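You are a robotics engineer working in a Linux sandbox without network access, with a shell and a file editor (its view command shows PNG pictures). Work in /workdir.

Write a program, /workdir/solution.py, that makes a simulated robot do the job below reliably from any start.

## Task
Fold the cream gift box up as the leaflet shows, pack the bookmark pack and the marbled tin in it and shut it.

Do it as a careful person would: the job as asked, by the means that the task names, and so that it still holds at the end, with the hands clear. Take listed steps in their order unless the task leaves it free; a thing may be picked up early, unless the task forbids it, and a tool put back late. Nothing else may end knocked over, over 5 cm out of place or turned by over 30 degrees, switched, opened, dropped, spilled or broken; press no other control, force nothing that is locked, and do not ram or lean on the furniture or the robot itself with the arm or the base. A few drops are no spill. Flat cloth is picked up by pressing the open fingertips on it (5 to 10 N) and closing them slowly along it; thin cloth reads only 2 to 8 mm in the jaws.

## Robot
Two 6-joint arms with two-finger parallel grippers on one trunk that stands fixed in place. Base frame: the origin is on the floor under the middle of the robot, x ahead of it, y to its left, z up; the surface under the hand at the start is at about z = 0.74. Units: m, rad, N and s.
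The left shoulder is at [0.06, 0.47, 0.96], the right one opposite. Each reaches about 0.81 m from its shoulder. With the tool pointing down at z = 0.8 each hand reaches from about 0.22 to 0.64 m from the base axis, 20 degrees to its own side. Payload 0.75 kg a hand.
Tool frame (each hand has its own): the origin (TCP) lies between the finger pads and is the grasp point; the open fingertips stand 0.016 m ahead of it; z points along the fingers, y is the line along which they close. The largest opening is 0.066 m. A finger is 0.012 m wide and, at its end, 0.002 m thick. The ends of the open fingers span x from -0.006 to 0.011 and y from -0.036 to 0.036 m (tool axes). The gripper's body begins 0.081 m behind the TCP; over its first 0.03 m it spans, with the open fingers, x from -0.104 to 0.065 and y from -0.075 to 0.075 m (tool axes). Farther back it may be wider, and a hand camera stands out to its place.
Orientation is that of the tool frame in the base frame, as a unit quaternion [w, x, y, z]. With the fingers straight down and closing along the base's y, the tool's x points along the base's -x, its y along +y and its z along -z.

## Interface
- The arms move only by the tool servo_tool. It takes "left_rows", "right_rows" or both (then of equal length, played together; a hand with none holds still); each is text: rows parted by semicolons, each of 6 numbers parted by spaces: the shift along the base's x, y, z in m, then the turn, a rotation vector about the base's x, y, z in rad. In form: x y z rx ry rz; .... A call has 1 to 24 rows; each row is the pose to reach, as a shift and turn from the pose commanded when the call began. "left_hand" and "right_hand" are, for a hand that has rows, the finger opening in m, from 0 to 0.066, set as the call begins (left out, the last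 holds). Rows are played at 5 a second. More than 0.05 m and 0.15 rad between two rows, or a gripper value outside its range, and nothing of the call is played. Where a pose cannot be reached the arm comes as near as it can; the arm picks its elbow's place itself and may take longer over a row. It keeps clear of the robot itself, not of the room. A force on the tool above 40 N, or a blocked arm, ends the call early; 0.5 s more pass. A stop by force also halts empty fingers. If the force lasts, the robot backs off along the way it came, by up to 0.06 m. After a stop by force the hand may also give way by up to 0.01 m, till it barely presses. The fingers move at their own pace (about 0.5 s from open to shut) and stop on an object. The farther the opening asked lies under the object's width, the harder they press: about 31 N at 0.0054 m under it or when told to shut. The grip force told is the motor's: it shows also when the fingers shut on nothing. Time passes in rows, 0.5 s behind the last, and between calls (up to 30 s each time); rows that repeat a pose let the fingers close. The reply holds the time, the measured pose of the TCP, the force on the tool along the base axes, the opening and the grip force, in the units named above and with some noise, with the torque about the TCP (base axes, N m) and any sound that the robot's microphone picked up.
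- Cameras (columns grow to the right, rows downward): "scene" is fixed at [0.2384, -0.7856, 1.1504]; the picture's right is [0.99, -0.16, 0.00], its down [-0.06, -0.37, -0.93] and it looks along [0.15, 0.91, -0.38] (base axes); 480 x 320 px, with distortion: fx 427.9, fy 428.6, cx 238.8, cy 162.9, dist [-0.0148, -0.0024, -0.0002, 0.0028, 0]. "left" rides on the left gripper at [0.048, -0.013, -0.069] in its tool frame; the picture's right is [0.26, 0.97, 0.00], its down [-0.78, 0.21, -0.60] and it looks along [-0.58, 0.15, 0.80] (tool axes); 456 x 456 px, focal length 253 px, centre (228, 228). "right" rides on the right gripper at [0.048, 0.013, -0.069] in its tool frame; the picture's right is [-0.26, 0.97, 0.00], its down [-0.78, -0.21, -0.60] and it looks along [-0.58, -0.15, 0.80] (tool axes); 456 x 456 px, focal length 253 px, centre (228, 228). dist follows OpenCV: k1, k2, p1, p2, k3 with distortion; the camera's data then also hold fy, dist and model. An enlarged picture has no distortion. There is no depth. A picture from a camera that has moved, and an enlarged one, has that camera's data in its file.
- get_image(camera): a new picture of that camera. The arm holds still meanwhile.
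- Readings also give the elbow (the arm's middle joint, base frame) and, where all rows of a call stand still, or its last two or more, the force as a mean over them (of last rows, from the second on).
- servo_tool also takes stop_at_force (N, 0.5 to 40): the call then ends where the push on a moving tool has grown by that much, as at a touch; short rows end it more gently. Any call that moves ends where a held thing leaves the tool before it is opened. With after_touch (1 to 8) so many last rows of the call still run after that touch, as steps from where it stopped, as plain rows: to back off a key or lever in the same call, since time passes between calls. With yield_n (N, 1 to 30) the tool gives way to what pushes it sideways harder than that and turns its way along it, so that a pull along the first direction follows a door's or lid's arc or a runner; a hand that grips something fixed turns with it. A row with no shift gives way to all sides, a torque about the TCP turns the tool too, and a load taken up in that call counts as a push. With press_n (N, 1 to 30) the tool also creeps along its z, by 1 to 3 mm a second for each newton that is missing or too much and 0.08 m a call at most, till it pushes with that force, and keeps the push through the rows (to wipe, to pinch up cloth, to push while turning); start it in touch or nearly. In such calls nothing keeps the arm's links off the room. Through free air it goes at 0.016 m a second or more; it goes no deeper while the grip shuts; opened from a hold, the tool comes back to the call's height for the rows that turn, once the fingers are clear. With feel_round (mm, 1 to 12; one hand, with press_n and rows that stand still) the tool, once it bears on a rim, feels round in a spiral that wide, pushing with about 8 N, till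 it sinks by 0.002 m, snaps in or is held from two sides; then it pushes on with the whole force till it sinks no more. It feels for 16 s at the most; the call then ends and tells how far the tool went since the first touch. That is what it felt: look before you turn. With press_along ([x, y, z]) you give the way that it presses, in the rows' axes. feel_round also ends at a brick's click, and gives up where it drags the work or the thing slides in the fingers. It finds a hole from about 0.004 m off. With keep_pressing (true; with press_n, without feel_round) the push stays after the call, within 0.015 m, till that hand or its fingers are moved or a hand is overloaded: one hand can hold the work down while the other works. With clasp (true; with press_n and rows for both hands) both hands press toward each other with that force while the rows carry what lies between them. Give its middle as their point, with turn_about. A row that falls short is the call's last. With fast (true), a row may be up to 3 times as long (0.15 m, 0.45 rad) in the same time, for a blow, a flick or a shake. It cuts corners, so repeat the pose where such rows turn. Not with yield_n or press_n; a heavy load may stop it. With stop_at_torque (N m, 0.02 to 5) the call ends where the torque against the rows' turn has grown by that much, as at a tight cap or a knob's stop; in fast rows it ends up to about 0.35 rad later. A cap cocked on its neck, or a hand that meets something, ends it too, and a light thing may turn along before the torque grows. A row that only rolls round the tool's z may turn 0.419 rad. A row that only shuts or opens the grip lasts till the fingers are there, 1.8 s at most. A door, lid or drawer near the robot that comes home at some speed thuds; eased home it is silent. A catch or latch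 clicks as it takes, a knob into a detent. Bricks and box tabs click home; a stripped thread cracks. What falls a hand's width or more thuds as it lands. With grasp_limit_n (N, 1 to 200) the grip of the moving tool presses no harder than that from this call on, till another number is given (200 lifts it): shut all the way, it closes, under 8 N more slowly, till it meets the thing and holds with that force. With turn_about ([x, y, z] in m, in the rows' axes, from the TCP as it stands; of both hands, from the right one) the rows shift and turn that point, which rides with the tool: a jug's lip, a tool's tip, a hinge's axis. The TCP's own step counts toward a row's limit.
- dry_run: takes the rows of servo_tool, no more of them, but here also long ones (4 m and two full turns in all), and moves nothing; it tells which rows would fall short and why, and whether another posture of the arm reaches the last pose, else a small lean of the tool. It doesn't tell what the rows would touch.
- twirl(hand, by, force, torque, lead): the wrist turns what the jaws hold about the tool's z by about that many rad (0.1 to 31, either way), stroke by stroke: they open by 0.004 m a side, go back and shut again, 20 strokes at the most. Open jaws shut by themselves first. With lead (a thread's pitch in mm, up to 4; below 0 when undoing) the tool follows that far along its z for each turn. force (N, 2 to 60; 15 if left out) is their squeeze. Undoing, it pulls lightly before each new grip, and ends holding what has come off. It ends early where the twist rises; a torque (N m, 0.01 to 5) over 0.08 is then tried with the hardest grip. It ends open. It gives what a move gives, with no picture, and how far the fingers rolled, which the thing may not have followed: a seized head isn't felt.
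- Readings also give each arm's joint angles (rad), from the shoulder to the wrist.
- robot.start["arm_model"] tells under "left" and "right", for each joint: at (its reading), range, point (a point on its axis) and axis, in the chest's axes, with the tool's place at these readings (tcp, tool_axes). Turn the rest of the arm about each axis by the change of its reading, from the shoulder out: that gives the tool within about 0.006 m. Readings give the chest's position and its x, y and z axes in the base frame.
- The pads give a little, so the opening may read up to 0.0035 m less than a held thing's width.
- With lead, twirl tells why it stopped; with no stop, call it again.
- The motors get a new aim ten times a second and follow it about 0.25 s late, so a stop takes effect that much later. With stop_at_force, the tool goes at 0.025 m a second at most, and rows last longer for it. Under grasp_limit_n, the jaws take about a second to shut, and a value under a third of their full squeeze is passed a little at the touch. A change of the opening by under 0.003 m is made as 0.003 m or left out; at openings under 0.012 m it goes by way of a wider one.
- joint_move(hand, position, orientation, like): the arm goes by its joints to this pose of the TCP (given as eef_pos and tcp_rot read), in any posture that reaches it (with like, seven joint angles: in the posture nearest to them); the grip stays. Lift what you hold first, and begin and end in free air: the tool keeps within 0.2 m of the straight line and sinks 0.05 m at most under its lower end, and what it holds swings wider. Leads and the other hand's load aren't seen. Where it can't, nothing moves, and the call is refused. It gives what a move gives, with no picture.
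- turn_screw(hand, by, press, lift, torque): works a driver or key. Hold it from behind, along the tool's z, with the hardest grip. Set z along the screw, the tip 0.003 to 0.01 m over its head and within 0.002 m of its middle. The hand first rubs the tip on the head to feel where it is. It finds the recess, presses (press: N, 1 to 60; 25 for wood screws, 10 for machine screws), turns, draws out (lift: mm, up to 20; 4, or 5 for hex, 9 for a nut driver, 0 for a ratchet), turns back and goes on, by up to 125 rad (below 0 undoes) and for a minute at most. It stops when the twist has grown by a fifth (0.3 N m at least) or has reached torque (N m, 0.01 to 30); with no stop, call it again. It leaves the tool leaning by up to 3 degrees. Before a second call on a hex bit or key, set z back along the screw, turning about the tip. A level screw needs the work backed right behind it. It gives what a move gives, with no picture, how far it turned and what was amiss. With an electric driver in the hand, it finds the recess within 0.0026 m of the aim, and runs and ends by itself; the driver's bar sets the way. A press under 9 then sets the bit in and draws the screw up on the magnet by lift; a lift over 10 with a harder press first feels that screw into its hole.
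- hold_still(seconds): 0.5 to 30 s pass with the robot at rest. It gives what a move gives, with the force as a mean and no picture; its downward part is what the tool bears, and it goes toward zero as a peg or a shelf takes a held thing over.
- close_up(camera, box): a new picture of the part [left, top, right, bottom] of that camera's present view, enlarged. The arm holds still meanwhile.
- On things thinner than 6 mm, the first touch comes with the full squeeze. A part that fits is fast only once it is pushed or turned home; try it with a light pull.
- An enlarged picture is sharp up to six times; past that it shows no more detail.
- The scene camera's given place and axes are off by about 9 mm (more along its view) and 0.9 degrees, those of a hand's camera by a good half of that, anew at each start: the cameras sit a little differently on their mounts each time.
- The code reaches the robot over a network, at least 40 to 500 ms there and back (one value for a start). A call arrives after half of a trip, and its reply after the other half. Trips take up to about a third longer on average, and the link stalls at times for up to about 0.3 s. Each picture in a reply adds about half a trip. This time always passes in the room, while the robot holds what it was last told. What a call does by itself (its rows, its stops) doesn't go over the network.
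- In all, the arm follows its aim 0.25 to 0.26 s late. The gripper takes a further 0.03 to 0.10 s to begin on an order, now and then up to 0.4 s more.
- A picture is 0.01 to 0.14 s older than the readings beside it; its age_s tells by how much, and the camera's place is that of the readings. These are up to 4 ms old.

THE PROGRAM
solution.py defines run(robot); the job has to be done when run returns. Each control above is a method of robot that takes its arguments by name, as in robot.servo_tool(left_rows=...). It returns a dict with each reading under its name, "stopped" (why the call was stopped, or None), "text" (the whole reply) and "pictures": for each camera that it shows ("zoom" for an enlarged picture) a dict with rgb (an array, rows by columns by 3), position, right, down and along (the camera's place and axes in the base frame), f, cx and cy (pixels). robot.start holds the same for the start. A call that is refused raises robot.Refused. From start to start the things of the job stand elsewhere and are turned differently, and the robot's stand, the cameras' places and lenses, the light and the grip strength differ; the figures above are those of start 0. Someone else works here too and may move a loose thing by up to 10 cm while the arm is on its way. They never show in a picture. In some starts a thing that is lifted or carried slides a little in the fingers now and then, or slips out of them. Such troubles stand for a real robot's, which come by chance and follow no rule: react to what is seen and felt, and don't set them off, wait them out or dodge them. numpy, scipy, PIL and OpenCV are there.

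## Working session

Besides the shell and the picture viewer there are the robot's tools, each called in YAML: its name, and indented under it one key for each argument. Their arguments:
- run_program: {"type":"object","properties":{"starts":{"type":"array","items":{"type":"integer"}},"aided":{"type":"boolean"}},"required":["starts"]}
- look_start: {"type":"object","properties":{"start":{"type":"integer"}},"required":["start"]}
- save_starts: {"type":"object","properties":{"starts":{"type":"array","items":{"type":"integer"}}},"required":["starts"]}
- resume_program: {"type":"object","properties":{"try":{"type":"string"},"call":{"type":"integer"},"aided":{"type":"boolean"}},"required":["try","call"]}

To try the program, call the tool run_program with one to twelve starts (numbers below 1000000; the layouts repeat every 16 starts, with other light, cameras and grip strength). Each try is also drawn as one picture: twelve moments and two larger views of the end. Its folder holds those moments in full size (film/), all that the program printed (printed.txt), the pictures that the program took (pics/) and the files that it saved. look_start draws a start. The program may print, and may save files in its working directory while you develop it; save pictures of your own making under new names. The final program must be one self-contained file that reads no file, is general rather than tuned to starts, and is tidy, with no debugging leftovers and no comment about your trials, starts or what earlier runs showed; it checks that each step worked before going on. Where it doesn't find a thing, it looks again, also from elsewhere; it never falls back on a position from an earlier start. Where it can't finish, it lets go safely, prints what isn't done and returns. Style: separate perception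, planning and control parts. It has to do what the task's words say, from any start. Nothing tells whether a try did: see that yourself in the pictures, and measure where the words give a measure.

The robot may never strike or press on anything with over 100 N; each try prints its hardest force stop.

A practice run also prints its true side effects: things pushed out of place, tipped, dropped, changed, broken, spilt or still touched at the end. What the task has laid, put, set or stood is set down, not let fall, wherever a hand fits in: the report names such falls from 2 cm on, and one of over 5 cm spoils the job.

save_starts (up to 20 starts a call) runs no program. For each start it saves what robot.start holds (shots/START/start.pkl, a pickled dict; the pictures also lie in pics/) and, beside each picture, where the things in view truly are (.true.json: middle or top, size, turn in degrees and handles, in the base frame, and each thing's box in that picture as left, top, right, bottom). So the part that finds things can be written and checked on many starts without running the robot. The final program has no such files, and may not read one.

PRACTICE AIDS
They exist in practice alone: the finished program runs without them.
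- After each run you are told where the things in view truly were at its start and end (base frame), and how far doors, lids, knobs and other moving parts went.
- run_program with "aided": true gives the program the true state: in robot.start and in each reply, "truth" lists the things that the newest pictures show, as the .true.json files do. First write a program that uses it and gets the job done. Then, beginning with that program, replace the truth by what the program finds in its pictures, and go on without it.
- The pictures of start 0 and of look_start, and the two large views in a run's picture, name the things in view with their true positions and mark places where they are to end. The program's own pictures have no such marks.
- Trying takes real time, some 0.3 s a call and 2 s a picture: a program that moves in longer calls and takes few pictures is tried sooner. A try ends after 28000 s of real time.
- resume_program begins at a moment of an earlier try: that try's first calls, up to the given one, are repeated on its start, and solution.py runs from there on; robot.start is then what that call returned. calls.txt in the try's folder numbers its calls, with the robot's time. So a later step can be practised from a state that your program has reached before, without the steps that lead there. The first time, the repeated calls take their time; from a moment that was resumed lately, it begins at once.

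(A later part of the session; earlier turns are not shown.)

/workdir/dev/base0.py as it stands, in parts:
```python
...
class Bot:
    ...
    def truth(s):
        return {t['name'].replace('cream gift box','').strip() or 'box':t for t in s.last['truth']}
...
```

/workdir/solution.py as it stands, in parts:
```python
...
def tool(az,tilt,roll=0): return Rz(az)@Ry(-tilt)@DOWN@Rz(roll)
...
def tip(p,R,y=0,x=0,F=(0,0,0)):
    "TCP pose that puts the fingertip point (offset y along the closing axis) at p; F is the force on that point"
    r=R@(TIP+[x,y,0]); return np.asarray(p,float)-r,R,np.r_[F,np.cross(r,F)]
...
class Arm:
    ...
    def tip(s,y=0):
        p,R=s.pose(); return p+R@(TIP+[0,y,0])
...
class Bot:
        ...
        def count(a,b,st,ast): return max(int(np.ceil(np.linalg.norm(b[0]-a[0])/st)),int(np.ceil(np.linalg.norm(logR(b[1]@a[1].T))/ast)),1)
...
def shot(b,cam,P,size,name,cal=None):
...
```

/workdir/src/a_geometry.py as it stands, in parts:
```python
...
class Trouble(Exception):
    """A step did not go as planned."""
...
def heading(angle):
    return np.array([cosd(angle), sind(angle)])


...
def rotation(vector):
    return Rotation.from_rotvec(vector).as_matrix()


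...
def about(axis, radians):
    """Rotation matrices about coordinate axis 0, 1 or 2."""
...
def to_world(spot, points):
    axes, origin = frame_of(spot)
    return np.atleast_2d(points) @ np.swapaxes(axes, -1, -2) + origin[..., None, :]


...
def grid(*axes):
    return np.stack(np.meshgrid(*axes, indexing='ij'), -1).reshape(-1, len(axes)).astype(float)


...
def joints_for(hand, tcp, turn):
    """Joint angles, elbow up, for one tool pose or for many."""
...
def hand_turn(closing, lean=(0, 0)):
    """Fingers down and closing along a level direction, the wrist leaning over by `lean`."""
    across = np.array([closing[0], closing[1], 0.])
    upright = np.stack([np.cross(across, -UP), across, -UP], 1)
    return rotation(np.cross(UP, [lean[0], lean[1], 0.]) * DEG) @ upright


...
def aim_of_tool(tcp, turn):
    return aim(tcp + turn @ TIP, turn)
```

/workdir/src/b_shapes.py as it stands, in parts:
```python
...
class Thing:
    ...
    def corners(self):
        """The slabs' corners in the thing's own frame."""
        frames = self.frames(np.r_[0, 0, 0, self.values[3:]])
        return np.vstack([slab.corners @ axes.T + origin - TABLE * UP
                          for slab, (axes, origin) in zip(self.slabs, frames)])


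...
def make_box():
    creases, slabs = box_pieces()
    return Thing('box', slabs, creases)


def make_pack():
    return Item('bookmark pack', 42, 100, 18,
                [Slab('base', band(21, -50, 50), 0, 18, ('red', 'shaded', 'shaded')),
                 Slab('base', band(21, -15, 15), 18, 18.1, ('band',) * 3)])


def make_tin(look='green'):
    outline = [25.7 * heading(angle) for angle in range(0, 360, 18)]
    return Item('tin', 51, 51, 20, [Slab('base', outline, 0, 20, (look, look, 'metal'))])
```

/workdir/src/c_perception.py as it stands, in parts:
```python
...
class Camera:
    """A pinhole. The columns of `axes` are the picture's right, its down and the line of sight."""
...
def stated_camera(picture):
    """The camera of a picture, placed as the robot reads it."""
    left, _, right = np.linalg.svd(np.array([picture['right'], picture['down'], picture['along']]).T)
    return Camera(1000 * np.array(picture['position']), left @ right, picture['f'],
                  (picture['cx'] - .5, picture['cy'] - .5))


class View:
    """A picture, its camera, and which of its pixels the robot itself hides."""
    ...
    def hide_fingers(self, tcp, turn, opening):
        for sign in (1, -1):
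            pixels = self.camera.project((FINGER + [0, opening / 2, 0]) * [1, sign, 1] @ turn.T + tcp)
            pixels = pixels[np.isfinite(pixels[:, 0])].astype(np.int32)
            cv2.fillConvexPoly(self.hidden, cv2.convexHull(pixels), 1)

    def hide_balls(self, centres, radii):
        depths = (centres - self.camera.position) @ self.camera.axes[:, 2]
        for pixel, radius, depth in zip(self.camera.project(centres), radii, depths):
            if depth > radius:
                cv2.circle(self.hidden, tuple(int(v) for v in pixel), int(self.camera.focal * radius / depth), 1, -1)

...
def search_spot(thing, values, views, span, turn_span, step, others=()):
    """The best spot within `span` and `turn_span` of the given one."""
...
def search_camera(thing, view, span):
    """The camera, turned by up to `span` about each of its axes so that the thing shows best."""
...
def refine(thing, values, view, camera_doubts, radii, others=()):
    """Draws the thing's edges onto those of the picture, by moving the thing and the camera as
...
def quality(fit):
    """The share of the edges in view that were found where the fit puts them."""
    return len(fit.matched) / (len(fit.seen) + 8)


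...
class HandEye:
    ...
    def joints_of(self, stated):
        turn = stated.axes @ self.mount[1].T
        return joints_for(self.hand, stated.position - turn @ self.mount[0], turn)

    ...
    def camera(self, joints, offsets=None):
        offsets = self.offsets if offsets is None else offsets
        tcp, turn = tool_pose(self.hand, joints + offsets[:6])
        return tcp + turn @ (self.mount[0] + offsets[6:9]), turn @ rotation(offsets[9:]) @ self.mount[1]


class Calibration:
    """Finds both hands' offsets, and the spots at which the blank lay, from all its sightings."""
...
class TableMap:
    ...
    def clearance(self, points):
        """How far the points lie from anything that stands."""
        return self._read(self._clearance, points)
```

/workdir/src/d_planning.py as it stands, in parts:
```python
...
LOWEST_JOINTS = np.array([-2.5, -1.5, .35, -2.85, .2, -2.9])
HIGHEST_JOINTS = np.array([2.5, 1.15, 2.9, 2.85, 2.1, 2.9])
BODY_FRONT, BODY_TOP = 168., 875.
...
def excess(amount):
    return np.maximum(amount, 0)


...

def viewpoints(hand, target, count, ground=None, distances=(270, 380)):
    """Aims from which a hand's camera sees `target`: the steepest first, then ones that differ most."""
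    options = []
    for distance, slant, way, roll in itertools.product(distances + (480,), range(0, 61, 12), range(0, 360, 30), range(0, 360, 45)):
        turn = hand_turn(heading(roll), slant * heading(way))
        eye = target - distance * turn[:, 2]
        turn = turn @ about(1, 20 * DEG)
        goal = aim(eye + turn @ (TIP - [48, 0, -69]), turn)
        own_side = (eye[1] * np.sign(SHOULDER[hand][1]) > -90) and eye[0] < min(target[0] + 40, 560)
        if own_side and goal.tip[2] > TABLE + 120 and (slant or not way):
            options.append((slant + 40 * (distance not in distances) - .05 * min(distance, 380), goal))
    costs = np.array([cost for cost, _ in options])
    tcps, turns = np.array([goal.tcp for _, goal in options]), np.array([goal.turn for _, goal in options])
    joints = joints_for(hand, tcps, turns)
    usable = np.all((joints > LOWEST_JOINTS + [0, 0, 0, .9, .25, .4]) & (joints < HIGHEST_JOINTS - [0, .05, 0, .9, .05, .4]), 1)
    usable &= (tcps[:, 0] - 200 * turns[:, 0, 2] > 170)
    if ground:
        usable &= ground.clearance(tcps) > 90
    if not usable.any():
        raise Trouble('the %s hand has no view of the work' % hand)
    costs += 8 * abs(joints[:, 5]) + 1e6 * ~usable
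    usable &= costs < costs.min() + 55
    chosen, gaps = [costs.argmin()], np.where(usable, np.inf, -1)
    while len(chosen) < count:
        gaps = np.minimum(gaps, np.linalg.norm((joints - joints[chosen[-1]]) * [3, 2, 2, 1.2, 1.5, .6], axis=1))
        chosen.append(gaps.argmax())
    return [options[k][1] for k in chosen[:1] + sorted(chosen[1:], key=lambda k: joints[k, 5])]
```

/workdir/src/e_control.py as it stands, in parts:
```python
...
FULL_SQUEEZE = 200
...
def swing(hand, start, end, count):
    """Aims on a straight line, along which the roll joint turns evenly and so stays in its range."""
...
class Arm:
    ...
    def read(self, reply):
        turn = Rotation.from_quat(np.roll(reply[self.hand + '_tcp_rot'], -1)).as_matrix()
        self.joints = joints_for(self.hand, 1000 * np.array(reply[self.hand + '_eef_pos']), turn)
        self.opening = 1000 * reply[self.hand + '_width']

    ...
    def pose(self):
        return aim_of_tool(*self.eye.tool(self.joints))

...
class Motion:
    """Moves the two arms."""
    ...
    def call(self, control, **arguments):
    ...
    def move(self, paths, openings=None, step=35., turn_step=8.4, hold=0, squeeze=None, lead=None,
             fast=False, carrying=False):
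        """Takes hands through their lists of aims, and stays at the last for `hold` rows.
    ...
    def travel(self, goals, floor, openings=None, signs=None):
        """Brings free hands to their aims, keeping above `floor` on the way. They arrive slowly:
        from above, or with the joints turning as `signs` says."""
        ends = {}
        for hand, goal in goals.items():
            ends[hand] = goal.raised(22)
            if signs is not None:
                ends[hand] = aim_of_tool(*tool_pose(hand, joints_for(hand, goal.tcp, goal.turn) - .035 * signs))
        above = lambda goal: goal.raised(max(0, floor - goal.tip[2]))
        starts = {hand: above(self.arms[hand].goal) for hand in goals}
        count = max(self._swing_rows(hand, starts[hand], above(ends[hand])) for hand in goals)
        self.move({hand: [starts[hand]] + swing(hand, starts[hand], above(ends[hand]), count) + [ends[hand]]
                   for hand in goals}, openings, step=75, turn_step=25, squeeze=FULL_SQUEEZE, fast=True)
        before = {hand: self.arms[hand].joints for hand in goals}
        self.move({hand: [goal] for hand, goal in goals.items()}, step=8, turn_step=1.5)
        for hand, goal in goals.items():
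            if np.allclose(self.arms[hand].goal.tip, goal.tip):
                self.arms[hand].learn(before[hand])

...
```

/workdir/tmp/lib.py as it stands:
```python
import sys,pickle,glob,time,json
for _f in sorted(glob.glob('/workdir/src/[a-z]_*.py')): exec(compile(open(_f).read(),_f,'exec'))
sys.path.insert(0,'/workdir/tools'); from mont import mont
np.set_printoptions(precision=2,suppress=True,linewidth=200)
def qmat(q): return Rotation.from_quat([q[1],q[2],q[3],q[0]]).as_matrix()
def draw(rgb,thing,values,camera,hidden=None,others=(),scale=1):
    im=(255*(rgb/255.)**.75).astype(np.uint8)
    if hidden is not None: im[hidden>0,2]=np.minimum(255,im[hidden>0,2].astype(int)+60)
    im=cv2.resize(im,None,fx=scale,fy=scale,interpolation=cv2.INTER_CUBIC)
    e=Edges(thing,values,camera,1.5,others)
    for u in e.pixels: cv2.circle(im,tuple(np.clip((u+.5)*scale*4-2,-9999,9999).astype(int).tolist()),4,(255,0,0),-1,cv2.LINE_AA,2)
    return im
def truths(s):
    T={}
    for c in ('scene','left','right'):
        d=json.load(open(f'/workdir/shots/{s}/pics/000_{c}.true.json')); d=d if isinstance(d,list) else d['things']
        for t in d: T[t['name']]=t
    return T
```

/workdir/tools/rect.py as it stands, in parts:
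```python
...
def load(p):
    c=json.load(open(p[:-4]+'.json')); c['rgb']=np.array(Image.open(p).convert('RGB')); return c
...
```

```bash
cd /workdir; python3 - <<'E'
p='/workdir/src/d_planning.py'; s=open(p).read()
i=s.index('def viewpoints(')
s=s[:i]+'''SLANTS = np.array([row for row in grid(range(0, 61, 12), range(0, 360, 30), range(0, 360, 30)) if row[0] or not row[1]])
SIGHTS = np.array([hand_turn(heading(roll), slant * heading(way)) for slant, way, roll in SLANTS])
CAMERA_PLACE = np.array([48., 0., -69.])  # in the tool frame


def viewpoints(hand, target, distances, count, floor, ground, other_arm, near=None):
    """Aims from which a hand's camera sees `target`, above its fingers in the picture: first a
    steep one close to the aim `near`, then ones that differ most."""
    sights, slants = np.tile(SIGHTS, (len(distances), 1, 1)), np.tile(SLANTS[:, 0], len(distances))
    ranges = np.repeat(distances, len(SIGHTS))
    eyes, turns = target - ranges[:, None] * sights[..., 2], sights @ about(1, 20 * DEG)
    tcps = eyes - turns @ CAMERA_PLACE
    joints = joints_for(hand, tcps, turns)
    balls, radii = tcps[:, None] + HAND_BALLS[:, :3] @ np.swapaxes(turns, 1, 2), HAND_BALLS[:, 3]
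    x, y, z = np.moveaxis(balls, -1, 0)
    side = np.sign(SHOULDER[hand][1])
    aside = ground.clearance(balls) - 15 if ground else np.minimum(600 - x, max(330, side * target[1] + 120) - side * y)
    centres, sizes = other_arm
    apart = np.min(np.linalg.norm(balls[:, :, None] - centres, axis=3) - sizes, 2)
    room = np.min([z - floor, np.maximum(x - BODY_FRONT, z - BODY_TOP) - 20, aside, apart - 45, side * y + 190], 0) - radii
    usable = (room.min(1) > 0) & np.all((joints > LOWEST_JOINTS + [0, 0, 0, .9, .25, .3])
                                        & (joints < HIGHEST_JOINTS - [0, .05, 0, .9, .05, .3]), 1)
    if not usable.any():
        raise Trouble('the %s hand has no view of the work' % hand)
    along = np.clip(np.einsum('nkd,nd->nk', centres - eyes[:, None], sights[..., 2]), 0, ranges[:, None])
    beside = np.linalg.norm(eyes[:, None] + along[..., None] * sights[:, None, :, 2] - centres, axis=2) - sizes
    costs = slants + .1 * abs(ranges - distances[0]) + excess(50 - beside.min(1)) + 1e6 * ~usable
    weights = [3, 2, 2, 1.2, 1.5, .6]
    usual = joints * [1, 1, 1, 1, 1, 0] if near is None else joints_for(hand, near.tcp, near.turn)
    chosen = [np.argmin(costs + 15 * np.linalg.norm((joints - usual) * weights, axis=1))]
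    gaps = np.where(costs < costs.min() + 45, np.inf, -1)
    while len(chosen) < count:
        gaps = np.minimum(gaps, np.linalg.norm((joints - joints[chosen[-1]]) * weights, axis=1))
        chosen.append(gaps.argmax())
    return [aim_of_tool(tcps[k], turns[k]) for k in chosen[:1] + sorted(chosen[1:], key=lambda k: joints[k, 5])]


def parked(hand):
    return aim((330, 270 * np.sign(SHOULDER[hand][1]), TABLE + 200), hand_turn((0, 1)))


'''
open(p,'w').write(s)
p='/workdir/src/e_control.py'; s=open(p).read()
s=s.replace('''        self.move({hand: [starts[hand]] + swing(hand, starts[hand], above(ends[hand]), count) + [ends[hand]]
                   for hand in goals}, openings, step=75, turn_step=25, squeeze=FULL_SQUEEZE, fast=True)
''','''        paths = {hand: [starts[hand]] + swing(hand, starts[hand], above(ends[hand]), count) for hand in goals}
        if any(end.tip[2] < floor for end in ends.values()):
            paths = {hand: path + [path[-1], ends[hand]] for hand, path in paths.items()}
        self.move(paths, openings, step=75, turn_step=25, squeeze=FULL_SQUEEZE, fast=True)
''')
open(p,'w').write(s)
E
cat > src/f_watch.py <<'E'
# ======================================================================================
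# Keeping track of the things
# ======================================================================================

Shot = namedtuple('Shot', 'hand picture joints opening other_arm')
OTHER_HAND = {'left': 'right', 'right': 'left'}
WORK_MIDDLE = np.array([440., 100., 0.])
MOVED = 130.  # how far off a thing is searched for that is not where it was


class Watch:
    """Takes pictures, and keeps track of where the things are and how far the box is folded."""

    def __init__(self, motion):
        self.motion, self.arms = motion, motion.arms
        self.box, self.items = make_box(), [make_pack(), make_tin()]
        self.known, self.ground = [self.box], None
        self.calibration = Calibration({hand: arm.eye for hand, arm in self.arms.items()})
        pictures = motion.robot.start['pictures']
        self.survey = [self._shot(hand, pictures[hand]) for hand in HANDS]
        self.scene = self._scene_view(pictures['scene'])

    def _shot(self, hand, picture):
        arm = self.arms[hand]
        return Shot(hand, picture, arm.eye.joints_of(stated_camera(picture)), arm.opening,
                    self.arms[OTHER_HAND[hand]].balls())

    def _scene_view(self, picture):
        view = View(picture, stated_camera(picture))
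        for arm in self.arms.values():
            view.hide_balls(*arm.balls())
        return view

    def shoot(self, hand):
        return self._shot(hand, self.motion.call('get_image', camera=hand)['pictures'][hand])

    def view(self, shot):
        eye, stated = self.arms[shot.hand].eye, stated_camera(shot.picture)
        view = View(shot.picture, Camera(*eye.camera(shot.joints), stated.focal, stated.centre))
        view.hide_fingers(*eye.tool(shot.joints), shot.opening)
        view.hide_balls(*shot.other_arm)
        return view

    def search_blank(self):
        """Finds the blank roughly, anywhere in the latest pictures of the survey."""
        views = [self.scene] + [self.view(shot) for shot in self.survey[-4:]]
        self.box.values[:3] = search_spot(self.box, np.r_[WORK_MIDDLE, self.box.values[3:]], views, 270, 180, 18)
        self.calibration.spots.append(self.box.spot)

    def sight_blank(self, shot):
        """Learns from a picture of the flat blank where the hand truly is. Tells whether it showed."""
        view = self.view(shot)
        view.camera = search_camera(self.box, view, 12 if self.calibration.count(shot.hand) < 2 else 6)
        self.box.doubts[:3] = .01
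        fit = refine(self.box, self.box.values, view, UNCALIBRATED, (12, 8, 6, 4, 3, 2, 2))
        if quality(fit) < .6:
            return False
        self.calibration.add(shot.hand, shot.joints, fit)
        self.box.values[:3] = self.calibration.spots[-1]
        return True


E
cat > src/g_skills.py <<'E'
# ======================================================================================
# Skills
# ======================================================================================

# Which way each joint turns as a hand arrives at its viewpoints, so that its friction shows.
ARRIVALS = np.array([(1, 1, 1, 1, 1, 1), (-1, -1, -1, -1, -1, -1), (1, -1, 1, -1, 1, -1), (-1, 1, -1, 1, -1, 1)])


class Worker:
    """Gets the hands about, looks at things, and slides them over the table."""

    def __init__(self, robot):
        self.motion = Motion(robot)
        self.watch = Watch(self.motion)
        self.arms, self.box = self.motion.arms, self.watch.box

    @property
    def floor(self):
        """The height above which a hand is clear of all the things."""
        return TABLE + max(self.box.corners()[:, 2].max() + 30, 70)

    def park(self, hand):
        if np.linalg.norm(self.arms[hand].goal.tip - parked(hand).tip) > 5:
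            self.motion.travel({hand: parked(hand)}, self.floor, {hand: WIDE})

    def viewpoints(self, hand, target, distances, count, near=None):
        return viewpoints(hand, target, distances, count, self.floor, self.watch.ground,
                          self.arms[OTHER_HAND[hand]].balls(), near)

    def calibrate(self, hand, count):
        """Looks at the flat blank from several sides. Returns the pictures, and how many showed it."""
        self.park(OTHER_HAND[hand])
        shots, sightings = [], 0
        goals = self.viewpoints(hand, to_world(self.box.spot, BLANK_MIDDLE)[0], (340, 260, 480), count)
        for goal, signs in zip(goals, itertools.cycle(ARRIVALS)):
            self.motion.travel({hand: goal}, self.floor + 40, {hand: WIDE}, signs)
            shots.append(self.watch.shoot(hand))
            sightings += self.watch.sight_blank(shots[-1])
        return shots, sightings

    def scan(self, hand):
        """Pictures of the table on a hand's own side."""
        side, shots = np.sign(SHOULDER[hand][1]), []
        for x, y in ((300, 220), (520, 220)):
            goal, = self.viewpoints(hand, np.array([x, side * y, TABLE]), (380, 450), 1)
            self.motion.travel({hand: goal}, self.floor + 40, {hand: WIDE})
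            shots.append(self.watch.shoot(hand))
        return shots

    def survey(self):
        watch = self.watch
        watch.search_blank()
        for hand in HANDS:
            shots, sightings = self.calibrate(hand, 5)
            watch.survey += shots + self.scan(hand)


E
cat > tools/build.sh <<'E'
#!/bin/bash
# usage: tools/build.sh [dev files...]  (none = final program)
cd /workdir; cat src/[a-z]_*.py "$@" > solution.py; python3 -m py_compile solution.py
E
chmod +x tools/build.sh
cat > dev/h0.py <<'E'


import pickle
def run(robot):
    np.set_printoptions(precision=1,suppress=True,linewidth=200)
    w=Worker(robot); truth={}
    def note(r):
        for t in r.get('truth',[]): truth[t['name']]=t
    note(robot.start); call=w.motion.call
    def logged(c,**k):
        r=call(c,**k); note(r)
        if r.get('stopped') or 'out of reach' in r['text']: print('STOP',r['text'][:200])
        return r
    w.motion.call=logged
    sb=w.watch.sight_blank
    def sight(shot):
        ok=sb(shot); a=w.arms[shot.hand]
        print(shot.hand[0],ok,w.box.spot,'miss',a.pose.tip-a.goal.tip); return ok
    w.watch.sight_blank=sight
    try: w.survey()
    finally:
        pickle.dump(dict(start=dict(robot.start),shots=[tuple(s) for s in w.watch.survey],truth=truth,mounts={h:a.eye.mount for h,a in w.arms.items()}),open('survey.pkl','wb'))
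        for h,a in w.arms.items(): print(h,a.eye.offsets[:6]/DEG,a.eye.offsets[6:9],a.eye.offsets[9:]/DEG,'lag',a.lag*1000)
        print(truth['cream gift box']['centre'],truth['cream gift box']['yaw'])
E
tools/build.sh dev/h0.py
cat > tmp/fake.py <<'E'
import sys; sys.path.insert(0,'/workdir/tmp')
from lib import *
class Fake:
    "kinematic stand-in: arms follow exactly; pictures are the start pictures"
    class Refused(Exception): pass
    def __init__(s,k):
        s.start=pickle.load(open(f'/workdir/shots/{k}/start.pkl','rb')); s.p={h:(np.array(s.start[h+'_eef_pos']),qmat(s.start[h+'_tcp_rot'])) for h in HANDS}; s.t=0; s.n=0; s.w={h:.066 for h in HANDS}
    def servo_tool(s,**k):
        s.n+=1
        for h in HANDS:
            if h+'_rows' in k:
                R=np.array([[float(x) for x in r.split()] for r in k[h+'_rows'].split(';')]); assert len(R)<=24
                d=np.diff(np.vstack([np.zeros(6),R]),axis=0); assert np.linalg.norm(d[:,:3],axis=1).max()<(.15 if k.get('fast') else .05)
                s.p[h]=(s.p[h][0]+R[-1,:3],rotation(R[-1,3:])@s.p[h][1]); s.w[h]=k.get(h+'_hand',s.w[h])
        s.t+=len(R)*.2+.5
        r={'stopped':None,'text':''}
        for h in HANDS: r.update({h+'_eef_pos':s.p[h][0],h+'_tcp_rot':np.roll(Rotation.from_matrix(s.p[h][1]).as_quat(),1),h+'_width':s.w[h]})
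        return r
    def get_image(s,camera): return {'text':'','pictures':{camera:s.start['pictures'][camera]}}
if __name__=='__main__':
  for k in (12,7,10):
    r=Fake(k); w=Worker(r); w.watch.sight_blank=lambda shot: print(shot.hand,w.arms[shot.hand].goal.tip,w.arms[shot.hand].joints) or 1
    t=time.time(); w.survey(); print(r.t,r.n,time.time()-t,w.box.spot)
E
python3 tmp/fake.py
```

```text
left [375.68  53.04 984.56] [-1.05  0.82  0.56  0.35  1.92  1.13]
left [262.91   3.73 944.82] [-1.3   0.45  1.26  0.36  1.3  -2.38]
left [408.85 134.2  887.55] [-0.52  0.33  1.83 -0.85  0.81 -2.14]
left [248.44 142.3  929.81] [-1.43 -0.08  2.47  1.55  0.71  0.98]
left [386.02  94.65 902.39] [-0.89  0.34  1.62  0.11  0.89  2.16]
right [382.52  51.21 984.56] [0.94 0.73 0.68 0.23 1.42 2.51]
right [418.87 -21.77 966.2 ] [ 0.85  0.48  1.14  0.13  1.11 -2.27]
right [ 213.61   64.89 1085.75] [ 1.57  0.75  0.49 -0.8   1.81 -1.81]
right [253.15 -17.7  930.89] [ 1.38  0.16  2.1  -1.48  0.51 -1.63]
right [318.14 -70.32 933.83] [0.78 0.12 2.08 1.19 0.54 0.78]
57.800000000000004 32 3.1582834720611572 [386.    10.     3.62]
left [538.72 316.01 979.22] [-0.49  0.49  1.17  0.43  1.49  1.01]
left [524.75 308.08 890.34] [-0.37  0.21  1.89  0.18  0.45 -2.53]
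left [ 475.41  145.66 1058.08] [-0.8   0.58  0.71  0.36  1.75 -2.24]
left [424.24 234.25 893.48] [-1.06  0.48  1.95  1.31  1.29  0.75]
left [ 352.45  329.7  1043.08] [-0.89 -0.56  2.42  1.03  0.86  1.71]
right [492.22 137.39 856.36] [0.81 1.06 0.94 1.71 0.55 0.32]
right [ 465.82  129.06 1044.15] [ 1.02  0.75  0.66 -0.22  0.76 -2.51]
right [299.43 154.29 922.02] [ 1.41  0.75  1.44 -1.95  0.76 -1.35]
right [420.08  49.83 942.55] [ 1.02  0.53  1.34 -0.3   0.55 -0.26]
right [ 477.67  122.22 1044.15] [0.86 0.84 0.55 0.42 0.89 2.26]
57.0 32 2.857156276702881 [566.   280.   -25.37]
left [481.35  78.16 984.56] [-0.63  0.64  0.89 -0.3   1.42 -2.18]
left [347.27 141.89 929.81] [-1.07 -0.02  2.34  1.85  0.46  0.92]
left [469.5  155.67 877.16] [-0.58  0.34  1.79 -0.37  0.54  2.21]
left [ 334.55   -6.6  1088.53] [-1.29  0.55  0.78  0.64  1.6   2.54]
left [ 546.17  200.45 1094.1 ] [-0.41  0.59  0.59 -0.26  1.68  2.6 ]
right [462.84   8.72 977.8 ] [0.74 0.85 0.53 0.43 1.47 1.77]
right [ 280.71  -59.27 1044.15] [ 1.26 -0.14  2.   -0.89  0.56 -2.39]
right [ 467.66  -91.94 1091.32] [ 0.73  0.31  1.08  0.05  1.21 -2.34]
right [ 244.24   64.47 1043.08] [ 1.56  0.68  0.86 -0.98  1.58 -1.59]
right [410.61 -71.74 930.89] [0.66 0.26 1.95 1.41 0.48 1.01]
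58.20000000000001 32 2.799041986465454 [494.  118.  166.7]
```

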